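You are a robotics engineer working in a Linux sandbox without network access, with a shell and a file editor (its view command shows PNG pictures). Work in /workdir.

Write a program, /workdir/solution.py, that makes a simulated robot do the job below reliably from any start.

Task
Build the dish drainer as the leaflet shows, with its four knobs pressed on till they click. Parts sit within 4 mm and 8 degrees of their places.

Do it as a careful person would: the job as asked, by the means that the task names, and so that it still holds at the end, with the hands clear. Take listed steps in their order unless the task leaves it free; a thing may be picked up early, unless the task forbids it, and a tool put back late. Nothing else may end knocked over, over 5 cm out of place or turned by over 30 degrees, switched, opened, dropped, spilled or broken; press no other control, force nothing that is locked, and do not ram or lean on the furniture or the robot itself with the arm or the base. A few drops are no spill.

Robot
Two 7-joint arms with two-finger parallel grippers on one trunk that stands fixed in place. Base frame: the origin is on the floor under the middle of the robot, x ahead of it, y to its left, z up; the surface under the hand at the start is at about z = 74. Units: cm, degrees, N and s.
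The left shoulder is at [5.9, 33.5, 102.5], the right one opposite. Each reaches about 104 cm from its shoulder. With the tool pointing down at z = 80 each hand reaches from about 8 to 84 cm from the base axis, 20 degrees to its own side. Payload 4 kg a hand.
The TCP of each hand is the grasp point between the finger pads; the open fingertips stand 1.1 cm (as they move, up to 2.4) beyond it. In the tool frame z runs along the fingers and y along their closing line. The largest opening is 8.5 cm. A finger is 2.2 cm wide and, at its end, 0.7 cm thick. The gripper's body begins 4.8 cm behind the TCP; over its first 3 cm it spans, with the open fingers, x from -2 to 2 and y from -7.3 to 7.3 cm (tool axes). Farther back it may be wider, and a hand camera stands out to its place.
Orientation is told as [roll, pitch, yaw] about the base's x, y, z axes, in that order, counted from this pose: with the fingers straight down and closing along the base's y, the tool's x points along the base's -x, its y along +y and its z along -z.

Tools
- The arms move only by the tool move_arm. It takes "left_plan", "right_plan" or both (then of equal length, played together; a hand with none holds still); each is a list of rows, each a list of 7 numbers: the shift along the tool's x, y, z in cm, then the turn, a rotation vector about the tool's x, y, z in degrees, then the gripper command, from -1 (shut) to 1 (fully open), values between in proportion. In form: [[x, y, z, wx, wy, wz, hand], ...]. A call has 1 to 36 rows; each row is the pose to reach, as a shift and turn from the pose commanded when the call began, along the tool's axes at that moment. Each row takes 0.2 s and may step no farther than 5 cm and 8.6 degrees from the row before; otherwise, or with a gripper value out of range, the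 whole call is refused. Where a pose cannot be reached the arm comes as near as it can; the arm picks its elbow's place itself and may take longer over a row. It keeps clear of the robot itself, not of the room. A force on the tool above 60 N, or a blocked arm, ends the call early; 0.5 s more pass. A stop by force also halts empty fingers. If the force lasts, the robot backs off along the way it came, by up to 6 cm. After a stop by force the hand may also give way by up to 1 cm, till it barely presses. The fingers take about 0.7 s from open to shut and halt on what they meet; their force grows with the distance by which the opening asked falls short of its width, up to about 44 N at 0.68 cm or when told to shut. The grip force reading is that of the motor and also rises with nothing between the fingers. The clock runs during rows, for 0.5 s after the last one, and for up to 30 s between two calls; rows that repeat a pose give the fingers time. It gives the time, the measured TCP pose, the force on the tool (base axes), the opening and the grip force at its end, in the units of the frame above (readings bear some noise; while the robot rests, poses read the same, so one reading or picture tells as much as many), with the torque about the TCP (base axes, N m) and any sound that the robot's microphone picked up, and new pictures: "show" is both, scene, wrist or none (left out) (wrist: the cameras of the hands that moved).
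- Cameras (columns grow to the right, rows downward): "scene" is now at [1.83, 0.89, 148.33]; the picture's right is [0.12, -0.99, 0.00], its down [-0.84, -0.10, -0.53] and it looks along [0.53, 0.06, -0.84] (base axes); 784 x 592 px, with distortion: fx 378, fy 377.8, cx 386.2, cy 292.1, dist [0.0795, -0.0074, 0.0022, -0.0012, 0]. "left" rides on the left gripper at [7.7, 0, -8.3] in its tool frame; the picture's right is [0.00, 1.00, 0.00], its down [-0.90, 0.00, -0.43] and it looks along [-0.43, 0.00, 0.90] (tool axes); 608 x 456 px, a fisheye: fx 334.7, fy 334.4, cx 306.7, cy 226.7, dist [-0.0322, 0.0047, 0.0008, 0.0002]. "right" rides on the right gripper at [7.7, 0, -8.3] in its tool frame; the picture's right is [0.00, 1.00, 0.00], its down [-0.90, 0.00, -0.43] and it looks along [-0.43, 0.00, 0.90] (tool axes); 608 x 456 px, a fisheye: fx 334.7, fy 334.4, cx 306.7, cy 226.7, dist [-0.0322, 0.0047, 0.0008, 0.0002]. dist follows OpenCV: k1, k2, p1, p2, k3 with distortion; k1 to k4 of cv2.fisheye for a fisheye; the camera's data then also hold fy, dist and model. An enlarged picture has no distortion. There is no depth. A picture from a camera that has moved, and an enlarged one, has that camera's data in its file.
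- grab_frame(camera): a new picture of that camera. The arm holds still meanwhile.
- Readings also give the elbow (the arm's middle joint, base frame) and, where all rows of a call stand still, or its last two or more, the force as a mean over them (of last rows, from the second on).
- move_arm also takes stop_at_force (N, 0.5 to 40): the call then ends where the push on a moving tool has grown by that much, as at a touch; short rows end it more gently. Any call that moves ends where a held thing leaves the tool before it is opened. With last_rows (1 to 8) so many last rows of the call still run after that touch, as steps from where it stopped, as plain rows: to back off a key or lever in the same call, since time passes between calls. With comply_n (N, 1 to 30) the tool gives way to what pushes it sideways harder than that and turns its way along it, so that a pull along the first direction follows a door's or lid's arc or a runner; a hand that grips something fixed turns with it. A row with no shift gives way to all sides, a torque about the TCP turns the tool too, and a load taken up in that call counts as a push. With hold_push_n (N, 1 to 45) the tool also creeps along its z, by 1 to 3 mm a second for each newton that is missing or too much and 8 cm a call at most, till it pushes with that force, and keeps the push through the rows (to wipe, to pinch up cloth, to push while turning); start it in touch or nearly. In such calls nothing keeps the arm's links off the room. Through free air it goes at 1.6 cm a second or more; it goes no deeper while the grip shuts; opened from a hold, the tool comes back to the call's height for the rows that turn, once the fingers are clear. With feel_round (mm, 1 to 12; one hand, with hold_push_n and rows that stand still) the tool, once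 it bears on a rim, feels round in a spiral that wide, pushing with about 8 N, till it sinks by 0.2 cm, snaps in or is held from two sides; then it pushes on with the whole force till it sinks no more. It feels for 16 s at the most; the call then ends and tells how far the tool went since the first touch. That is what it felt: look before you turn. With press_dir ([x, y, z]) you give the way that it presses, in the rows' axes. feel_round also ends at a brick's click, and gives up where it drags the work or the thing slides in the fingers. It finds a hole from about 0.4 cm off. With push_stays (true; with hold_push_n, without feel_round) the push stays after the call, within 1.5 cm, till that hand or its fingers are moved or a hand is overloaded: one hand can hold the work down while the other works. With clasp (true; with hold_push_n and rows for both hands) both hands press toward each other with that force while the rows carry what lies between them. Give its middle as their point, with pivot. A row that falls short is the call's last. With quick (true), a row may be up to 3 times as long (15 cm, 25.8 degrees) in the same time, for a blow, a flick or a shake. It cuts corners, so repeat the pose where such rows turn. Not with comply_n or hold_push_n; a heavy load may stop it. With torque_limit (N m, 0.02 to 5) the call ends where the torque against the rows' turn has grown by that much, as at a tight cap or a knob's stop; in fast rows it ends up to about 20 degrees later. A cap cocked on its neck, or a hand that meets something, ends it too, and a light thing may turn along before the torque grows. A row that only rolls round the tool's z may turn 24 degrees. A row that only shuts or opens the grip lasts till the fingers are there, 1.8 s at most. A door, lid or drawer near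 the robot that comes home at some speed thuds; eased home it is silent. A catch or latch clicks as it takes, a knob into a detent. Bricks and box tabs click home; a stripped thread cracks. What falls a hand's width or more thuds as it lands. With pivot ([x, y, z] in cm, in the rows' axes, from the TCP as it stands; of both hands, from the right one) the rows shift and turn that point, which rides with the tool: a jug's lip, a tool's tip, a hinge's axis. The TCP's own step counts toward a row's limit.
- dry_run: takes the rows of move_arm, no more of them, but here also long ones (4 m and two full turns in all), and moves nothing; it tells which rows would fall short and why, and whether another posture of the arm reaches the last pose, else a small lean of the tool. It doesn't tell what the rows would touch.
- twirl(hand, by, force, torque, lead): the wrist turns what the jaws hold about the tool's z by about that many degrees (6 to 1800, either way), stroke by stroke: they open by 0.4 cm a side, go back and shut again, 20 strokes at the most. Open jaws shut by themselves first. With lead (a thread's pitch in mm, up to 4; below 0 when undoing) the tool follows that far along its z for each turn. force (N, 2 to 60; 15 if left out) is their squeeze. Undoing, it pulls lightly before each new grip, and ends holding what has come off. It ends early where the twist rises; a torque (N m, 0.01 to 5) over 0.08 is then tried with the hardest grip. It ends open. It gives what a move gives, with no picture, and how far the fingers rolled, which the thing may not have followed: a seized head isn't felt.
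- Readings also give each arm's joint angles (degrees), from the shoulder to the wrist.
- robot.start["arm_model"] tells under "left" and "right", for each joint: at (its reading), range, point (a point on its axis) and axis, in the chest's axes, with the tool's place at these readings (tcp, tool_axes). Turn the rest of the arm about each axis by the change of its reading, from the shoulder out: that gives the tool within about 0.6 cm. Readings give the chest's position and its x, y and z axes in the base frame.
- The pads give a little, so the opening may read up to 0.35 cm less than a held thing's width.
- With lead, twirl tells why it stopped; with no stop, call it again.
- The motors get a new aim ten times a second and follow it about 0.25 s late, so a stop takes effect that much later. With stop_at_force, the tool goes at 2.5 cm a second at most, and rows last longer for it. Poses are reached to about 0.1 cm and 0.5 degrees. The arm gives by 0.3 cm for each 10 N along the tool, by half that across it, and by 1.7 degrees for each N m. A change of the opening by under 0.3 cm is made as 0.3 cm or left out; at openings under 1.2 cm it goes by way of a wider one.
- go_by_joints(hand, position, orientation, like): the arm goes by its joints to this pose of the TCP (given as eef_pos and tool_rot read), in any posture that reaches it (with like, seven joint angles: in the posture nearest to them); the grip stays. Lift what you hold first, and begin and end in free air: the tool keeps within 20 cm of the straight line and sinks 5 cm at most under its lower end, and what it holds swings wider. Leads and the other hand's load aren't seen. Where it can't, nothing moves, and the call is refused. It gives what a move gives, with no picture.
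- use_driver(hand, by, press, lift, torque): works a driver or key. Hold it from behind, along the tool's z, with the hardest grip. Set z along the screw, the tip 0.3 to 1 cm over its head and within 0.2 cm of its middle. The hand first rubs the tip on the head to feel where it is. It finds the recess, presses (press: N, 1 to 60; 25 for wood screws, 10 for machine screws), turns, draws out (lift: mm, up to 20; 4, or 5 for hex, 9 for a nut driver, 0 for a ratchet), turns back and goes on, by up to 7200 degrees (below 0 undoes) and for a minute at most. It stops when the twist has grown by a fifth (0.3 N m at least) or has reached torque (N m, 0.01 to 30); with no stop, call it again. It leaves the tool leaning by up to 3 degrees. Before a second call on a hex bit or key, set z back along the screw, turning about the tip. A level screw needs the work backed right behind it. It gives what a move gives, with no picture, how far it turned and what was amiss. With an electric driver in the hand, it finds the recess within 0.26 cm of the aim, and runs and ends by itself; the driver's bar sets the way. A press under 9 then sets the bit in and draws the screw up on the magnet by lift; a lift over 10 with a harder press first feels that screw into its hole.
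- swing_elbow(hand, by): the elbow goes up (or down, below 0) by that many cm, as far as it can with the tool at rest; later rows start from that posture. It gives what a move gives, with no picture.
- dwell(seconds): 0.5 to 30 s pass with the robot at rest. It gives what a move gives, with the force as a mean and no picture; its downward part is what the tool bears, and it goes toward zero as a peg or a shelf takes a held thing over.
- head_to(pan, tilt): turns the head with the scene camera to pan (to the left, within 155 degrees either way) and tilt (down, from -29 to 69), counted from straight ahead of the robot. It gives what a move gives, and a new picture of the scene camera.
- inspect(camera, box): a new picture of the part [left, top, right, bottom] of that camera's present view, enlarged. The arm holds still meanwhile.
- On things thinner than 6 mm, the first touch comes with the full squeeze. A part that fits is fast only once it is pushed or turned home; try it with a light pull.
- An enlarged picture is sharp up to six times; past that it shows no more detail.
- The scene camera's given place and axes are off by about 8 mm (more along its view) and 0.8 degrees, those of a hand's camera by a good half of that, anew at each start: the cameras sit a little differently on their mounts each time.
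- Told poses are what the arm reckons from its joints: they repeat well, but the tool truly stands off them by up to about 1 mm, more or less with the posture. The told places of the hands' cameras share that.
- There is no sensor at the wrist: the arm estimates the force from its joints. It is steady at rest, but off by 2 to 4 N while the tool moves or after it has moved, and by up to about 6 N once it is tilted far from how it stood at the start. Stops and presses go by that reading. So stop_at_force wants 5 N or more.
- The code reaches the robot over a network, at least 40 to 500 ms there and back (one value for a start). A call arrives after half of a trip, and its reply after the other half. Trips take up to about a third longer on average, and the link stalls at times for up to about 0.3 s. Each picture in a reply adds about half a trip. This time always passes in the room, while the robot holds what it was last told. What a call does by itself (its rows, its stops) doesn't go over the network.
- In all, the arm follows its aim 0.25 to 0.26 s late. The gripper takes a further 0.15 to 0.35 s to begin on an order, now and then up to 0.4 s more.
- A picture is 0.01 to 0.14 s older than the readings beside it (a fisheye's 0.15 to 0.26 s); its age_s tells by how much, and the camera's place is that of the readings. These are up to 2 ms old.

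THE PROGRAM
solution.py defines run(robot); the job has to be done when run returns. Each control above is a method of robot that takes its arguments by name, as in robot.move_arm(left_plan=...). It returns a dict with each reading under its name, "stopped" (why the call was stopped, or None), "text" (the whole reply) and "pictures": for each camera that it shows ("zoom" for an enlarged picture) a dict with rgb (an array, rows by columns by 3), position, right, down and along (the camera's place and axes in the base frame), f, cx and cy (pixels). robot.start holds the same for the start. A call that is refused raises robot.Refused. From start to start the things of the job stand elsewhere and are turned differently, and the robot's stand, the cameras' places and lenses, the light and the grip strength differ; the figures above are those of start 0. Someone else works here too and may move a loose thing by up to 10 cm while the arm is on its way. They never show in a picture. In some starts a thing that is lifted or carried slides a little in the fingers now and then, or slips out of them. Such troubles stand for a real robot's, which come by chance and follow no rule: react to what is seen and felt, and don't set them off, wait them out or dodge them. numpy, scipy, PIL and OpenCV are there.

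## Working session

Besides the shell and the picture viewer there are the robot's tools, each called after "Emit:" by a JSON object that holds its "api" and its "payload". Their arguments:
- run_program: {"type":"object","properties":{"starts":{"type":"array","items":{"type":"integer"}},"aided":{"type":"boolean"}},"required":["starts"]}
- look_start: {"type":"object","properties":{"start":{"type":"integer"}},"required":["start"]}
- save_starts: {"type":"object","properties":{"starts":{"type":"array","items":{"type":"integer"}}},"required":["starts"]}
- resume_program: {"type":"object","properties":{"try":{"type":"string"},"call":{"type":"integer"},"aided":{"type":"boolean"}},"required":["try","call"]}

Start 0 reads:
time: 0.0
left_eef_pos: [51.33, 17.75, 102.98]
left_tool_rot: [0.0, -0.1, 0.0]
left_wrist_force: [0.0, 0.0, 0.0]
left_wrist_torque: [0.0, 0.0, 0.0]
left_grip_width: 8.53
left_grasp_force: 0.1
left_joint angles: [-7.1, 30.0, -43.1, 77.7, 20.4, 80.0, 144.5]
left_elbow: [26.4, 36.32, 139.11]
right_eef_pos: [49.55, -22.21, 101.93]
right_tool_rot: [0.1, 0.0, 0.1]
right_wrist_force: [0.0, 0.0, 0.0]
right_wrist_torque: [0.0, 0.0, 0.0]
right_grip_width: 8.53
right_grasp_force: 0.1
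right_joint angles: [-19.8, 29.6, -53.8, 84.9, 24.1, 77.7, 144.5]
right_elbow: [24.89, -40.62, 139.31]
chest position: [-0.0, 0.01, 102.48]
chest axes: [[1.0, 0.0004, 0.0], [-0.0004, 1.0, 0.0], [0.0, 0.0, 1.0]]
head pan, tilt: [6.8, 57.7]
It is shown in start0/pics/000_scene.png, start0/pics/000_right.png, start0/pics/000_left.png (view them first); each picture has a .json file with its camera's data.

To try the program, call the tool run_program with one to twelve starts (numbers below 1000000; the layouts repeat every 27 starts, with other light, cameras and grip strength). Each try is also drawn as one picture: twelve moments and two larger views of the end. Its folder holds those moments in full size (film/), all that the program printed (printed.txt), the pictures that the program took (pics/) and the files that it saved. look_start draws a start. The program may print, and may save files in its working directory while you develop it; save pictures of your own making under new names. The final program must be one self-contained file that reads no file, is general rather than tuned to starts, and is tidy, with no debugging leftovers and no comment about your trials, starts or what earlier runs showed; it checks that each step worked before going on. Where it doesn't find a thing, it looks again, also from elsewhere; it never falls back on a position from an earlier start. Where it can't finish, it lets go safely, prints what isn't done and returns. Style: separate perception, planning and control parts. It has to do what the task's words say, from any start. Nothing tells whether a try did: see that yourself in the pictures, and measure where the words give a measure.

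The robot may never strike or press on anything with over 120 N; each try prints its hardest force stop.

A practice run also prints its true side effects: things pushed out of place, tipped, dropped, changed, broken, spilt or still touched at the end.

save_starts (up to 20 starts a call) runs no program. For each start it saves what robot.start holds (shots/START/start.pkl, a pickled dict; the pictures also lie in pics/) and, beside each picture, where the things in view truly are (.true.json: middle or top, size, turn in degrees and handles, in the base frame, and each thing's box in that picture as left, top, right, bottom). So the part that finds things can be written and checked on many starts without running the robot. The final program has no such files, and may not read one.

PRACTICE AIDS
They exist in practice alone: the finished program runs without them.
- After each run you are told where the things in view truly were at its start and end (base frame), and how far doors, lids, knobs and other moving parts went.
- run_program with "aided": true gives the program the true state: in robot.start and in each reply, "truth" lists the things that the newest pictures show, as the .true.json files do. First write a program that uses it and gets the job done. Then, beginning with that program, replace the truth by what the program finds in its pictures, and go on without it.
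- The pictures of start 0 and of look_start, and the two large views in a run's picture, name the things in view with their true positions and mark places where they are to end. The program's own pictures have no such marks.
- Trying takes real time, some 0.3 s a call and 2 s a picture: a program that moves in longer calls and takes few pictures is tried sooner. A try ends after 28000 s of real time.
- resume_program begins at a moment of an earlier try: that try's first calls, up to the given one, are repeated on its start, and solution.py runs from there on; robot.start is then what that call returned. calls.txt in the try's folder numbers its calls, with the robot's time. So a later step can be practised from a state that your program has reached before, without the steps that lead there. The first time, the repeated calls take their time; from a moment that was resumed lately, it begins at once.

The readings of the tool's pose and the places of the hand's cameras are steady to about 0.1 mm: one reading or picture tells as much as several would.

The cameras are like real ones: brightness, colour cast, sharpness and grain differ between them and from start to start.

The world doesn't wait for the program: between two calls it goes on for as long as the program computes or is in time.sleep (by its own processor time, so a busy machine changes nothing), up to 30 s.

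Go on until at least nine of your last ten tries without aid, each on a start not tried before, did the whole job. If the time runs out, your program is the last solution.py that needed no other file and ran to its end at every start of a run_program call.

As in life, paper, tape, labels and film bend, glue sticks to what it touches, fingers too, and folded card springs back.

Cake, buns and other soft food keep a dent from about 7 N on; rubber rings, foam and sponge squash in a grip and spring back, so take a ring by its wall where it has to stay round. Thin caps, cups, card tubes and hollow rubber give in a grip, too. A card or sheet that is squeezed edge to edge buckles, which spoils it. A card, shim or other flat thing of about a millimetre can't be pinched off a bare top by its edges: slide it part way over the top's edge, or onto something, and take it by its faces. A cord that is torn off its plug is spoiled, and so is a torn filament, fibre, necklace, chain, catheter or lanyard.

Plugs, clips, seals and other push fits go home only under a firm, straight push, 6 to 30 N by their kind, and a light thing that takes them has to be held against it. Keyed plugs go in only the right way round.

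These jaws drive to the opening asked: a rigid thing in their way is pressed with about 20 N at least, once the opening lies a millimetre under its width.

```bash
cd /workdir; ls -laR . | head -50; cat start0/pics/*.json; nproc; free -g; python3 -c "import cv2, numpy, scipy; print(cv2.__version__, numpy.__version__, scipy.__version__)"; pip list 2>/dev/null
```

```text
.:
total 16
drwxr-xr-x  4 agent agent 4096 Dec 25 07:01 .
drwxr-xr-x 22 root  root  4096 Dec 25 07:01 ..
drwxr-xr-x  2 agent agent 4096 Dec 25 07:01 pics
drwxr-xr-x  3 agent agent 4096 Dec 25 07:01 start0

./pics:
total 8
drwxr-xr-x 2 agent agent 4096 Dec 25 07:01 .
drwxr-xr-x 4 agent agent 4096 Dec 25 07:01 ..

./start0:
total 12
drwxr-xr-x 3 agent agent 4096 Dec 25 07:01 .
drwxr-xr-x 4 agent agent 4096 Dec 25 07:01 ..
drwxr-xr-x 2 agent agent 4096 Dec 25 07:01 pics

./start0/pics:
total 1420
drwxr-xr-x 2 agent agent   4096 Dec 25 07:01 .
drwxr-xr-x 3 agent agent   4096 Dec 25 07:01 ..
-rw-r--r-- 1 agent agent    269 Jan  1  1970 000_left.json
-rw-r--r-- 1 agent agent 385115 Jan  1  1970 000_left.png
-rw-r--r-- 1 agent agent    269 Jan  1  1970 000_right.json
-rw-r--r-- 1 agent agent 416723 Jan  1  1970 000_right.png
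-rw-r--r-- 1 agent agent    270 Jan  1  1970 000_scene.json
-rw-r--r-- 1 agent agent 624715 Jan  1  1970 000_scene.png
{"position": [43.54, 17.8, 111.32], "right": [-0.0006, 1.0, -0.0011], "down": [0.9023, 0.0011, 0.4311], "along": [0.4311, -0.0008, -0.9023], "f": 334.7, "cx": 306.7, "cy": 226.7, "fy": 334.4, "dist": [-0.0322, 0.0047, 0.0008, 0.0002], "model": "fisheye", "age_s": 0.21}{"position": [41.88, -22.14, 110.13], "right": [-0.0031, 1.0, -0.0008], "down": [0.903, 0.0032, 0.4297], "along": [0.4297, 0.0006, -0.903], "f": 334.7, "cx": 306.7, "cy": 226.7, "fy": 334.4, "dist": [-0.0322, 0.0047, 0.0008, 0.0002], "model": "fisheye", "age_s": 0.195}{"position": [1.83, 0.89, 148.33], "right": [0.1196, -0.9928, 0.0], "down": [-0.8389, -0.1011, -0.5348], "along": [0.531, 0.064, -0.845], "f": 378.0, "cx": 386.2, "cy": 292.1, "fy": 377.8, "dist": [0.0795, -0.0074, 0.0022, -0.0012, 0], "model": "radial", "age_s": 0.045}2
               total        used        free      shared  buff/cache   available
Mem:               3           0           3           0           0           3
Swap:              0           0           0
4.12.0 2.3.5 1.16.1
```

View /workdir/start0/pics/000_scene.png

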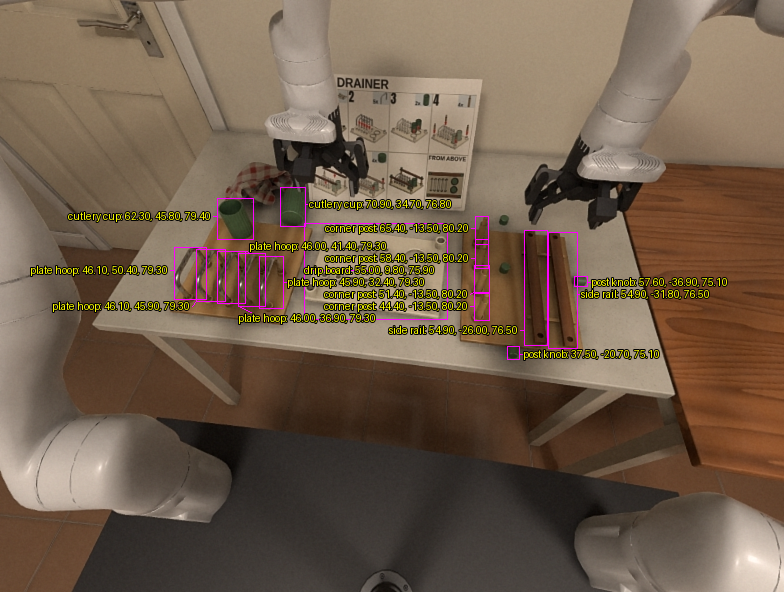

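View /workdir/start0/pics/000_left.png

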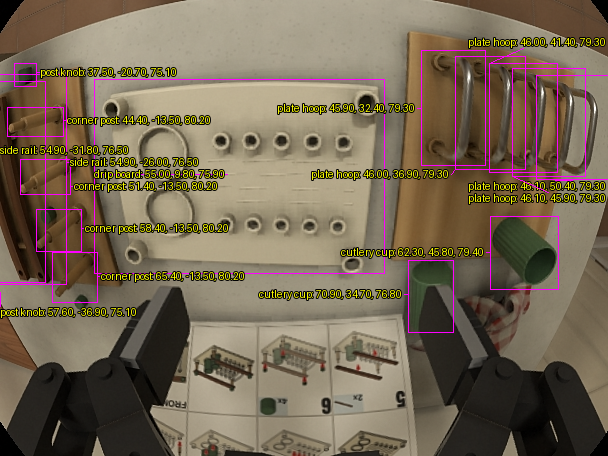

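View /workdir/start0/pics/000_right.png

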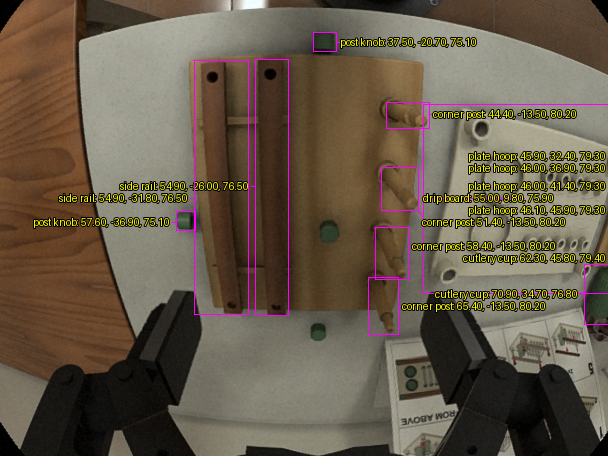

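Emit:
{"api": "save_starts", "payload": {"starts": [0,1,2,3,4,5,6,7,8,9,10,11,12,13,14,15,16,17,18,19]}}

```text
shots/0: start.pkl, pics/000_scene.true.json, pics/000_right.true.json, pics/000_left.true.json
shots/1: start.pkl, pics/000_scene.true.json, pics/000_right.true.json, pics/000_left.true.json
shots/2: start.pkl, pics/000_scene.true.json, pics/000_right.true.json, pics/000_left.true.json
shots/3: start.pkl, pics/000_scene.true.json, pics/000_right.true.json, pics/000_left.true.json
shots/4: start.pkl, pics/000_scene.true.json, pics/000_right.true.json, pics/000_left.true.json
shots/5: start.pkl, pics/000_scene.true.json, pics/000_right.true.json, pics/000_left.true.json
shots/6: start.pkl, pics/000_scene.true.json, pics/000_right.true.json, pics/000_left.true.json
shots/7: start.pkl, pics/000_scene.true.json, pics/000_right.true.json, pics/000_left.true.json
shots/8: start.pkl, pics/000_scene.true.json, pics/000_right.true.json, pics/000_left.true.json
shots/9: start.pkl, pics/000_scene.true.json, pics/000_right.true.json, pics/000_left.true.json
shots/10: start.pkl, pics/000_scene.true.json, pics/000_right.true.json, pics/000_left.true.json
shots/11: start.pkl, pics/000_scene.true.json, pics/000_right.true.json, pics/000_left.true.json
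shots/12: start.pkl, pics/000_scene.true.json, pics/000_right.true.json, pics/000_left.true.json
shots/13: start.pkl, pics/000_scene.true.json, pics/000_right.true.json, pics/000_left.true.json
shots/14: start.pkl, pics/000_scene.true.json, pics/000_right.true.json, pics/000_left.true.json
shots/15: start.pkl, pics/000_scene.true.json, pics/000_right.true.json, pics/000_left.true.json
shots/16: start.pkl, pics/000_scene.true.json, pics/000_right.true.json, pics/000_left.true.json
shots/17: start.pkl, pics/000_scene.true.json, pics/000_right.true.json, pics/000_left.true.json
shots/18: start.pkl, pics/000_scene.true.json, pics/000_right.true.json, pics/000_left.true.json
shots/19: start.pkl, pics/000_scene.true.json, pics/000_right.true.json, pics/000_left.true.json
```

Emit:
{"api": "look_start", "payload": {"start": 1}}

```text
time: 0.0
left_eef_pos: [42.55, 17.39, 108.31]
left_tool_rot: [0.0, 0.0, 0.0]
left_wrist_force: [0.0, 0.0, 0.0]
left_wrist_torque: [0.0, 0.0, 0.0]
left_grip_width: 8.53
left_grasp_force: 0.1
left_joint angles: [-4.6, 15.1, -36.5, 85.2, 9.0, 82.6, 147.9]
left_elbow: [16.49, 34.5, 143.21]
right_eef_pos: [47.91, -25.72, 105.93]
right_tool_rot: [0.0, -0.1, 0.1]
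right_wrist_force: [0.0, 0.0, 0.0]
right_wrist_torque: [0.0, 0.0, 0.0]
right_grip_width: 8.53
right_grasp_force: 0.1
right_joint angles: [-34.2, 34.1, -76.5, 83.5, 33.1, 87.8, 139.0]
right_elbow: [24.5, -46.8, 137.69]
chest position: [0.01, -0.0, 102.47]
chest axes: [[1.0, 0.0004, 0.0], [-0.0004, 1.0, 0.0], [0.0, 0.0, 1.0]]
head pan, tilt: [16.9, 64.5]
pictures: runs/002_start1/pics/000_scene.png, runs/002_start1/pics/000_right.png, runs/002_start1/pics/000_left.png
```

```bash
cd /workdir; ls shots/0 shots/0/pics; python3 -c "
import json
for c in ['scene','left','right']:
    print(json.dumps(json.load(open(f'shots/0/pics/000_{c}.true.json'))))
import pickle
s=pickle.load(open('shots/0/start.pkl','rb'))
for k,v in s.items():
    if k!='pictures': print(k, v)
for k,v in s['pictures'].items(): print(k, {a:(b if a!='rgb' else b.shape) for a,b in v.items()})
"
```

```text
shots/0:
pics
start.pkl

shots/0/pics:
000_left.json
000_left.png
000_left.true.json
000_right.json
000_right.png
000_right.true.json
000_scene.json
000_scene.png
000_scene.true.json
{"time_s": 0.0, "things": [{"name": "drip board", "centre": [55.0, 9.8, 75.9], "size": [31.0, 22.0, 3.8], "yaw": -92.0, "tilt": 0, "foot_top_z": [74.0, 77.8], "box": [304, 223, 447, 319]}, {"name": "plate hoop", "centre": [46.1, 50.4, 79.3], "size": [1.0, 10.8, 8.1], "yaw": -91.0, "tilt": 0, "foot_top_z": [75.2, 83.3], "box": [174, 247, 206, 299]}, {"name": "plate hoop", "centre": [46.1, 45.9, 79.3], "size": [1.0, 10.8, 8.1], "yaw": -91.0, "tilt": 0, "foot_top_z": [75.2, 83.3], "box": [196, 249, 225, 301]}, {"name": "plate hoop", "centre": [46.0, 41.4, 79.3], "size": [1.0, 10.8, 8.1], "yaw": -91.0, "tilt": 0, "foot_top_z": [75.2, 83.3], "box": [217, 251, 245, 303]}, {"name": "plate hoop", "centre": [46.0, 36.9, 79.3], "size":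 [1.0, 10.8, 8.1], "yaw": -91.0, "tilt": 0, "foot_top_z": [75.2, 83.3], "box": [238, 253, 265, 306]}, {"name": "plate hoop", "centre": [45.9, 32.4, 79.3], "size": [1.0, 10.8, 8.1], "yaw": -91.0, "tilt": 0, "foot_top_z": [75.2, 83.3], "box": [259, 256, 283, 308]}, {"name": "cutlery cup", "centre": [62.3, 45.8, 79.4], "size": [5.6, 5.6, 8.5], "yaw": 126.0, "tilt": 0, "foot_top_z": [75.2, 83.7], "box": [217, 198, 253, 239]}, {"name": "cutlery cup", "centre": [70.9, 34.7, 76.8], "size": [5.6, 5.6, 8.5], "yaw": -82.0, "tilt": 90, "foot_top_z": [73.2, 80.4], "box": [280, 187, 305, 226]}, {"name": "corner post", "centre": [44.4, -13.5, 80.2], "size": [1.6, 1.6, 10.0], "yaw": -90.0, "tilt": 0, "foot_top_z": [75.2, 85.2], "box": [474, 293, 489, 320]}, {"name": "corner post", "centre": [51.4, -13.5, 80.2], "size": [1.6, 1.6, 10.0], "yaw": -90.0, "tilt": 0, "foot_top_z": [75.2, 85.2], "box": [474, 265, 489, 292]}, {"name": "corner post", "centre": [58.4, -13.5, 80.2], "size": [1.6, 1.6, 10.0], "yaw": -90.0, "tilt": 0, "foot_top_z": [75.2, 85.2], "box": [475, 239, 488, 268]}, {"name": "corner post", "centre": [65.4, -13.5, 80.2], "size": [1.6, 1.6, 10.0], "yaw": -90.0, "tilt": 0, "foot_top_z": [75.2, 85.2], "box": [475, 216, 488, 244]}, {"name": "side rail", "centre": [54.9, -26.0, 76.5], "size": [30.6, 2.4, 1.0], "yaw": 0.0, "tilt": 0, "foot_top_z": [76.0, 77.0], "box": [524, 230, 547, 345]}, {"name": "side rail", "centre": [54.9, -31.8, 76.5], "size": [30.6, 2.4, 1.0], "yaw": 0.0, "tilt": 0, "foot_top_z": [76.0, 77.0], "box": [548, 232, 577, 348]}, {"name": "post knob", "centre": [57.6, -36.9, 75.1], "size": [2.2, 2.2, 1.8], "yaw": -11.0, "tilt": 86, "foot_top_z": [73.6, 76.6], "box": [574, 276, 587, 286]}, {"name": "post knob", "centre": [37.5, -20.7, 75.1], "size": [2.2, 2.2, 1.8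], "yaw": 79.0, "tilt": 86, "foot_top_z": [73.6, 76.6], "box": [507, 346, 519, 359]}]}
{"time_s": 0.0, "things": [{"name": "drip board", "centre": [55.0, 9.8, 75.9], "size": [31.0, 22.0, 3.8], "yaw": -92.0, "tilt": 0, "foot_top_z": [74.0, 77.8], "box": [94, 79, 384, 273]}, {"name": "plate hoop", "centre": [46.1, 50.4, 79.3], "size": [1.0, 10.8, 8.1], "yaw": -91.0, "tilt": 0, "foot_top_z": [75.2, 83.3], "box": [536, 75, 608, 179]}, {"name": "plate hoop", "centre": [46.1, 45.9, 79.3], "size": [1.0, 10.8, 8.1], "yaw": -91.0, "tilt": 0, "foot_top_z": [75.2, 83.3], "box": [512, 68, 585, 176]}, {"name": "plate hoop", "centre": [46.0, 41.4, 79.3], "size": [1.0, 10.8, 8.1], "yaw": -91.0, "tilt": 0, "foot_top_z": [75.2, 83.3], "box": [489, 63, 557, 172]}, {"name": "plate hoop", "centre": [46.0, 36.9, 79.3], "size": [1.0, 10.8, 8.1], "yaw": -91.0, "tilt": 0, "foot_top_z": [75.2, 83.3], "box": [455, 56, 525, 169]}, {"name": "plate hoop", "centre": [45.9, 32.4, 79.3], "size": [1.0, 10.8, 8.1], "yaw": -91.0, "tilt": 0, "foot_top_z": [75.2, 83.3], "box": [421, 50, 485, 165]}, {"name": "cutlery cup", "centre": [62.3, 45.8, 79.4], "size": [5.6, 5.6, 8.5], "yaw": 126.0, "tilt": 0, "foot_top_z": [75.2, 83.7], "box": [490, 216, 558, 289]}, {"name": "cutlery cup", "centre": [70.9, 34.7, 76.8], "size": [5.6, 5.6, 8.5], "yaw": -82.0, "tilt": 90, "foot_top_z": [73.2, 80.4], "box": [408, 260, 453, 332]}, {"name": "corner post", "centre": [44.4, -13.5, 80.2], "size": [1.6, 1.6, 10.0], "yaw": -90.0, "tilt": 0, "foot_top_z": [75.2, 85.2], "box": [7, 107, 63, 136]}, {"name": "corner post", "centre": [51.4, -13.5, 80.2], "size": [1.6, 1.6, 10.0], "yaw": -90.0, "tilt": 0, "foot_top_z": [75.2, 85.2], "box": [20, 159, 70, 194]}, {"name": "corner post", "centre": [58.4, -13.5, 80.2], "size": [1.6, 1.6,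 10.0], "yaw": -90.0, "tilt": 0, "foot_top_z": [75.2, 85.2], "box": [36, 209, 81, 251]}, {"name": "corner post", "centre": [65.4, -13.5, 80.2], "size": [1.6, 1.6, 10.0], "yaw": -90.0, "tilt": 0, "foot_top_z": [75.2, 85.2], "box": [52, 252, 97, 302]}, {"name": "side rail", "centre": [54.9, -26.0, 76.5], "size": [30.6, 2.4, 1.0], "yaw": 0.0, "tilt": 0, "foot_top_z": [76.0, 77.0], "box": [-19, 74, 66, 284]}, {"name": "side rail", "centre": [54.9, -31.8, 76.5], "size": [30.6, 2.4, 1.0], "yaw": 0.0, "tilt": 0, "foot_top_z": [76.0, 77.0], "box": [-36, 81, 45, 282]}, {"name": "post knob", "centre": [57.6, -36.9, 75.1], "size": [2.2, 2.2, 1.8], "yaw": -11.0, "tilt": 86, "foot_top_z": [73.6, 76.6], "box": [-14, 205, -3, 218]}, {"name": "post knob", "centre": [37.5, -20.7, 75.1], "size": [2.2, 2.2, 1.8], "yaw": 79.0, "tilt": 86, "foot_top_z": [73.6, 76.6], "box": [14, 63, 36, 86]}]}
{"time_s": 0.0, "things": [{"name": "drip board", "centre": [55.0, 9.8, 75.9], "size": [31.0, 22.0, 3.8], "yaw": -92.0, "tilt": 0, "foot_top_z": [74.0, 77.8], "box": [423, 104, 626, 293]}, {"name": "plate hoop", "centre": [46.1, 50.4, 79.3], "size": [1.0, 10.8, 8.1], "yaw": -91.0, "tilt": 0, "foot_top_z": [75.2, 83.3]}, {"name": "plate hoop", "centre": [46.1, 45.9, 79.3], "size": [1.0, 10.8, 8.1], "yaw": -91.0, "tilt": 0, "foot_top_z": [75.2, 83.3], "box": [662, 196, 673, 203]}, {"name": "plate hoop", "centre": [46.0, 41.4, 79.3], "size": [1.0, 10.8, 8.1], "yaw": -91.0, "tilt": 0, "foot_top_z": [75.2, 83.3], "box": [651, 193, 674, 209]}, {"name": "plate hoop", "centre": [46.0, 36.9, 79.3], "size": [1.0, 10.8, 8.1], "yaw": -91.0, "tilt": 0, "foot_top_z": [75.2, 83.3], "box": [635, 131, 674, 208]}, {"name": "plate hoop", "centre": [45.9, 32.4, 79.3], "size": [1.0, 10.8, 8.1], "yaw": -91.0, "tilt": 0, "foot_top_z":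 [75.2, 83.3], "box": [623, 126, 674, 208]}, {"name": "cutlery cup", "centre": [62.3, 45.8, 79.4], "size": [5.6, 5.6, 8.5], "yaw": 126.0, "tilt": 0, "foot_top_z": [75.2, 83.7], "box": [631, 234, 674, 288]}, {"name": "cutlery cup", "centre": [70.9, 34.7, 76.8], "size": [5.6, 5.6, 8.5], "yaw": -82.0, "tilt": 90, "foot_top_z": [73.2, 80.4], "box": [584, 264, 623, 324]}, {"name": "corner post", "centre": [44.4, -13.5, 80.2], "size": [1.6, 1.6, 10.0], "yaw": -90.0, "tilt": 0, "foot_top_z": [75.2, 85.2], "box": [386, 102, 429, 128]}, {"name": "corner post", "centre": [51.4, -13.5, 80.2], "size": [1.6, 1.6, 10.0], "yaw": -90.0, "tilt": 0, "foot_top_z": [75.2, 85.2], "box": [381, 167, 418, 210]}, {"name": "corner post", "centre": [58.4, -13.5, 80.2], "size": [1.6, 1.6, 10.0], "yaw": -90.0, "tilt": 0, "foot_top_z": [75.2, 85.2], "box": [375, 227, 408, 279]}, {"name": "corner post", "centre": [65.4, -13.5, 80.2], "size": [1.6, 1.6, 10.0], "yaw": -90.0, "tilt": 0, "foot_top_z": [75.2, 85.2], "box": [368, 277, 398, 334]}, {"name": "side rail", "centre": [54.9, -26.0, 76.5], "size": [30.6, 2.4, 1.0], "yaw": 0.0, "tilt": 0, "foot_top_z": [76.0, 77.0], "box": [255, 59, 288, 315]}, {"name": "side rail", "centre": [54.9, -31.8, 76.5], "size": [30.6, 2.4, 1.0], "yaw": 0.0, "tilt": 0, "foot_top_z": [76.0, 77.0], "box": [194, 60, 248, 314]}, {"name": "post knob", "centre": [57.6, -36.9, 75.1], "size": [2.2, 2.2, 1.8], "yaw": -11.0, "tilt": 86, "foot_top_z": [73.6, 76.6], "box": [176, 211, 195, 230]}, {"name": "post knob", "centre": [37.5, -20.7, 75.1], "size": [2.2, 2.2, 1.8], "yaw": 79.0, "tilt": 86, "foot_top_z": [73.6, 76.6], "box": [313, 32, 336, 51]}]}
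stopped None
text time: 0.0
left_eef_pos: [51.33, 17.75, 102.98]
left_tool_rot: [0.0, -0.1, 0.0]
left_wrist_force: [0.0, 0.0, 0.0]
left_wrist_torque: [0.0, 0.0, 0.0]
left_grip_width: 8.53
left_grasp_force: 0.1
left_joint angles: [-7.1, 30.0, -43.1, 77.7, 20.4, 80.0, 144.5]
left_elbow: [26.4, 36.32, 139.11]
right_eef_pos: [49.55, -22.21, 101.93]
right_tool_rot: [0.1, 0.0, 0.1]
right_wrist_force: [0.0, 0.0, 0.0]
right_wrist_torque: [0.0, 0.0, 0.0]
right_grip_width: 8.53
right_grasp_force: 0.1
right_joint angles: [-19.8, 29.6, -53.8, 84.9, 24.1, 77.7, 144.5]
right_elbow: [24.89, -40.62, 139.31]
chest position: [-0.0, 0.01, 102.48]
chest axes: [[1.0, 0.0004, 0.0], [-0.0004, 1.0, 0.0], [0.0, 0.0, 1.0]]
head pan, tilt: [6.8, 57.7]
time 0.0
left_eef_pos [51.33, 17.75, 102.98]
left_tool_rot [0.0, -0.1, 0.0]
left_wrist_force [0.0, 0.0, 0.0]
left_wrist_torque [0.0, 0.0, 0.0]
left_grip_width 8.53
left_grasp_force 0.1
left_joint angles [-7.1, 30.0, -43.1, 77.7, 20.4, 80.0, 144.5]
left_elbow [26.4, 36.32, 139.11]
right_eef_pos [49.55, -22.21, 101.93]
right_tool_rot [0.1, 0.0, 0.1]
right_wrist_force [0.0, 0.0, 0.0]
right_wrist_torque [0.0, 0.0, 0.0]
right_grip_width 8.53
right_grasp_force 0.1
right_joint angles [-19.8, 29.6, -53.8, 84.9, 24.1, 77.7, 144.5]
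right_elbow [24.89, -40.62, 139.31]
chest position [-0.0, 0.01, 102.48]
chest axes [[1.0, 0.0004, 0.0], [-0.0004, 1.0, 0.0], [0.0, 0.0, 1.0]]
head pan, tilt [6.8, 57.7]
arm_model {'left': {'at': [-7.09, 30.04, -43.08, 77.67, 20.39, 80.01, 144.5], 'range': [[-175.0, 175.0], [-126.0, 126.0], [-175.0, 175.0], [2.0, 145.0], [-175.0, 175.0], [-117.0, 117.0], [-175.0, 175.0]], 'point': [[6.0, 33.0, -12.84], [5.93, 33.53, 0.0], [16.31, 35.47, 18.21], [26.44, 36.26, 36.64], [42.83, 23.81, 33.27], [51.31, 17.73, 31.44], [51.33, 17.73, 14.7]], 'axis': [[0.0, 0.0, -1.0], [-0.1234, 0.9924, 0.0], [0.4967, 0.0618, 0.8657], [0.4966, 0.7978, -0.3419], [0.8015, -0.5727, -0.1723], [0.5816, 0.8135, 0.0015], [0.0018, 0.0006, -1.0]], 'slides': [False, False, False, False, False, False, False], 'tcp': [51.35, 17.73, 0.49], 'tool_axes': [[-1.0, 0.0011, -0.0018], [0.0011, 1.0, 0.0006], [0.0018, 0.0006, -1.0]]}, 'right': {'at': [-19.81, 29.62, -53.8, 84.9, 24.05, 77.65, 144.53], 'range': [[-175.0, 175.0], [-126.0, 126.0], [-175.0, 175.0], [2.0, 145.0], [-175.0, 175.0], [-117.0, 117.0], [-175.0, 175.0]], 'point': [[6.0, -33.0, -12.84], [5.82, -33.51, 0.0], [15.39, -37.63, 18.29], [24.88, -40.65, 36.83], [41.15, -28.3, 32.64], [49.56, -22.27, 30.37], [49.55, -22.24, 13.63]], 'axis': [[0.0, 0.0, 1.0], [0.3389, 0.9408, 0.0], [-0.4651, 0.1675, -0.8693], [-0.4599, 0.7934, 0.3989], [-0.7948, -0.568, 0.2135], [-0.5813, 0.8137, 0.0008], [0.0002, -0.0009, 1.0]], 'slides': [False, False, False, False, False, False, False], 'tcp': [49.54, -22.23, -0.58], 'tool_axes': [[-1.0, -0.0012, 0.0002], [-0.0012, 1.0, 0.0009], [-0.0002, 0.0009, -1.0]]}}
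scene {'position': array([  1.83,   0.89, 148.33]), 'right': array([ 0.1196, -0.9928,  0.    ]), 'down': array([-0.8389, -0.1011, -0.5348]), 'along': array([ 0.531,  0.064, -0.845]), 'f': 378.0, 'cx': 386.2, 'cy': 292.1, 'fy': 377.8, 'dist': array([ 0.0795, -0.0074,  0.0022, -0.0012,  0.    ]), 'model': 'radial', 'age_s': 0.045, 'rgb': (592, 784, 3)}
right {'position': array([ 41.88, -22.14, 110.13]), 'right': array([-3.1e-03,  1.0e+00, -8.0e-04]), 'down': array([0.903 , 0.0032, 0.4297]), 'along': array([ 4.297e-01,  6.000e-04, -9.030e-01]), 'f': 334.7, 'cx': 306.7, 'cy': 226.7, 'fy': 334.4, 'dist': array([-0.0322,  0.0047,  0.0008,  0.0002]), 'model': 'fisheye', 'age_s': 0.195, 'rgb': (456, 608, 3)}
left {'position': array([ 43.54,  17.8 , 111.32]), 'right': array([-6.0e-04,  1.0e+00, -1.1e-03]), 'down': array([0.9023, 0.0011, 0.4311]), 'along': array([ 4.311e-01, -8.000e-04, -9.023e-01]), 'f': 334.7, 'cx': 306.7, 'cy': 226.7, 'fy': 334.4, 'dist': array([-0.0322,  0.0047,  0.0008,  0.0002]), 'model': 'fisheye', 'age_s': 0.21, 'rgb': (456, 608, 3)}
```

View /workdir/runs/002_start1/pics/000_scene.png

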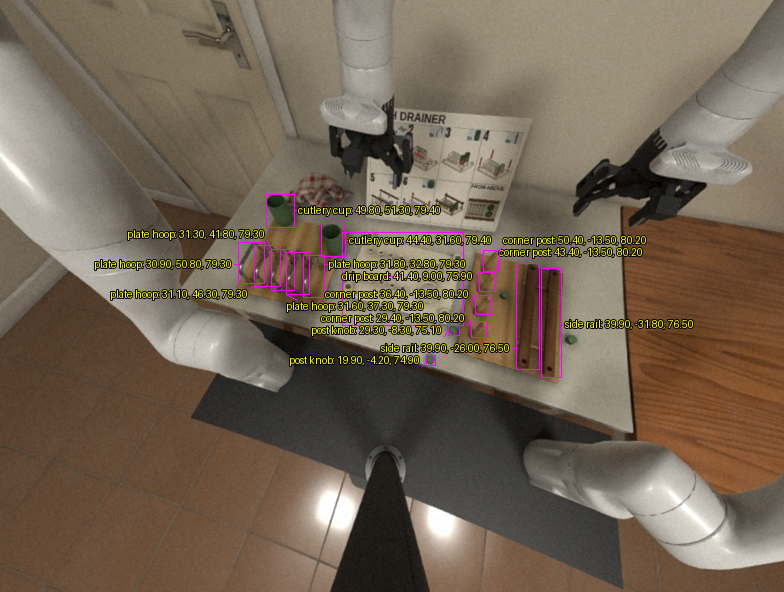

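Emit:
{"api": "save_starts", "payload": {"starts": [20,21,22,23,24,25,26,27,28,29]}}

```text
shots/20: start.pkl, pics/000_scene.true.json, pics/000_right.true.json, pics/000_left.true.json
shots/21: start.pkl, pics/000_scene.true.json, pics/000_right.true.json, pics/000_left.true.json
shots/22: start.pkl, pics/000_scene.true.json, pics/000_right.true.json, pics/000_left.true.json
shots/23: start.pkl, pics/000_scene.true.json, pics/000_right.true.json, pics/000_left.true.json
shots/24: start.pkl, pics/000_scene.true.json, pics/000_right.true.json, pics/000_left.true.json
shots/25: start.pkl, pics/000_scene.true.json, pics/000_right.true.json, pics/000_left.true.json
shots/26: start.pkl, pics/000_scene.true.json, pics/000_right.true.json, pics/000_left.true.json
shots/27: start.pkl, pics/000_scene.true.json, pics/000_right.true.json, pics/000_left.true.json
shots/28: start.pkl, pics/000_scene.true.json, pics/000_right.true.json, pics/000_left.true.json
shots/29: start.pkl, pics/000_scene.true.json, pics/000_right.true.json, pics/000_left.true.json
```

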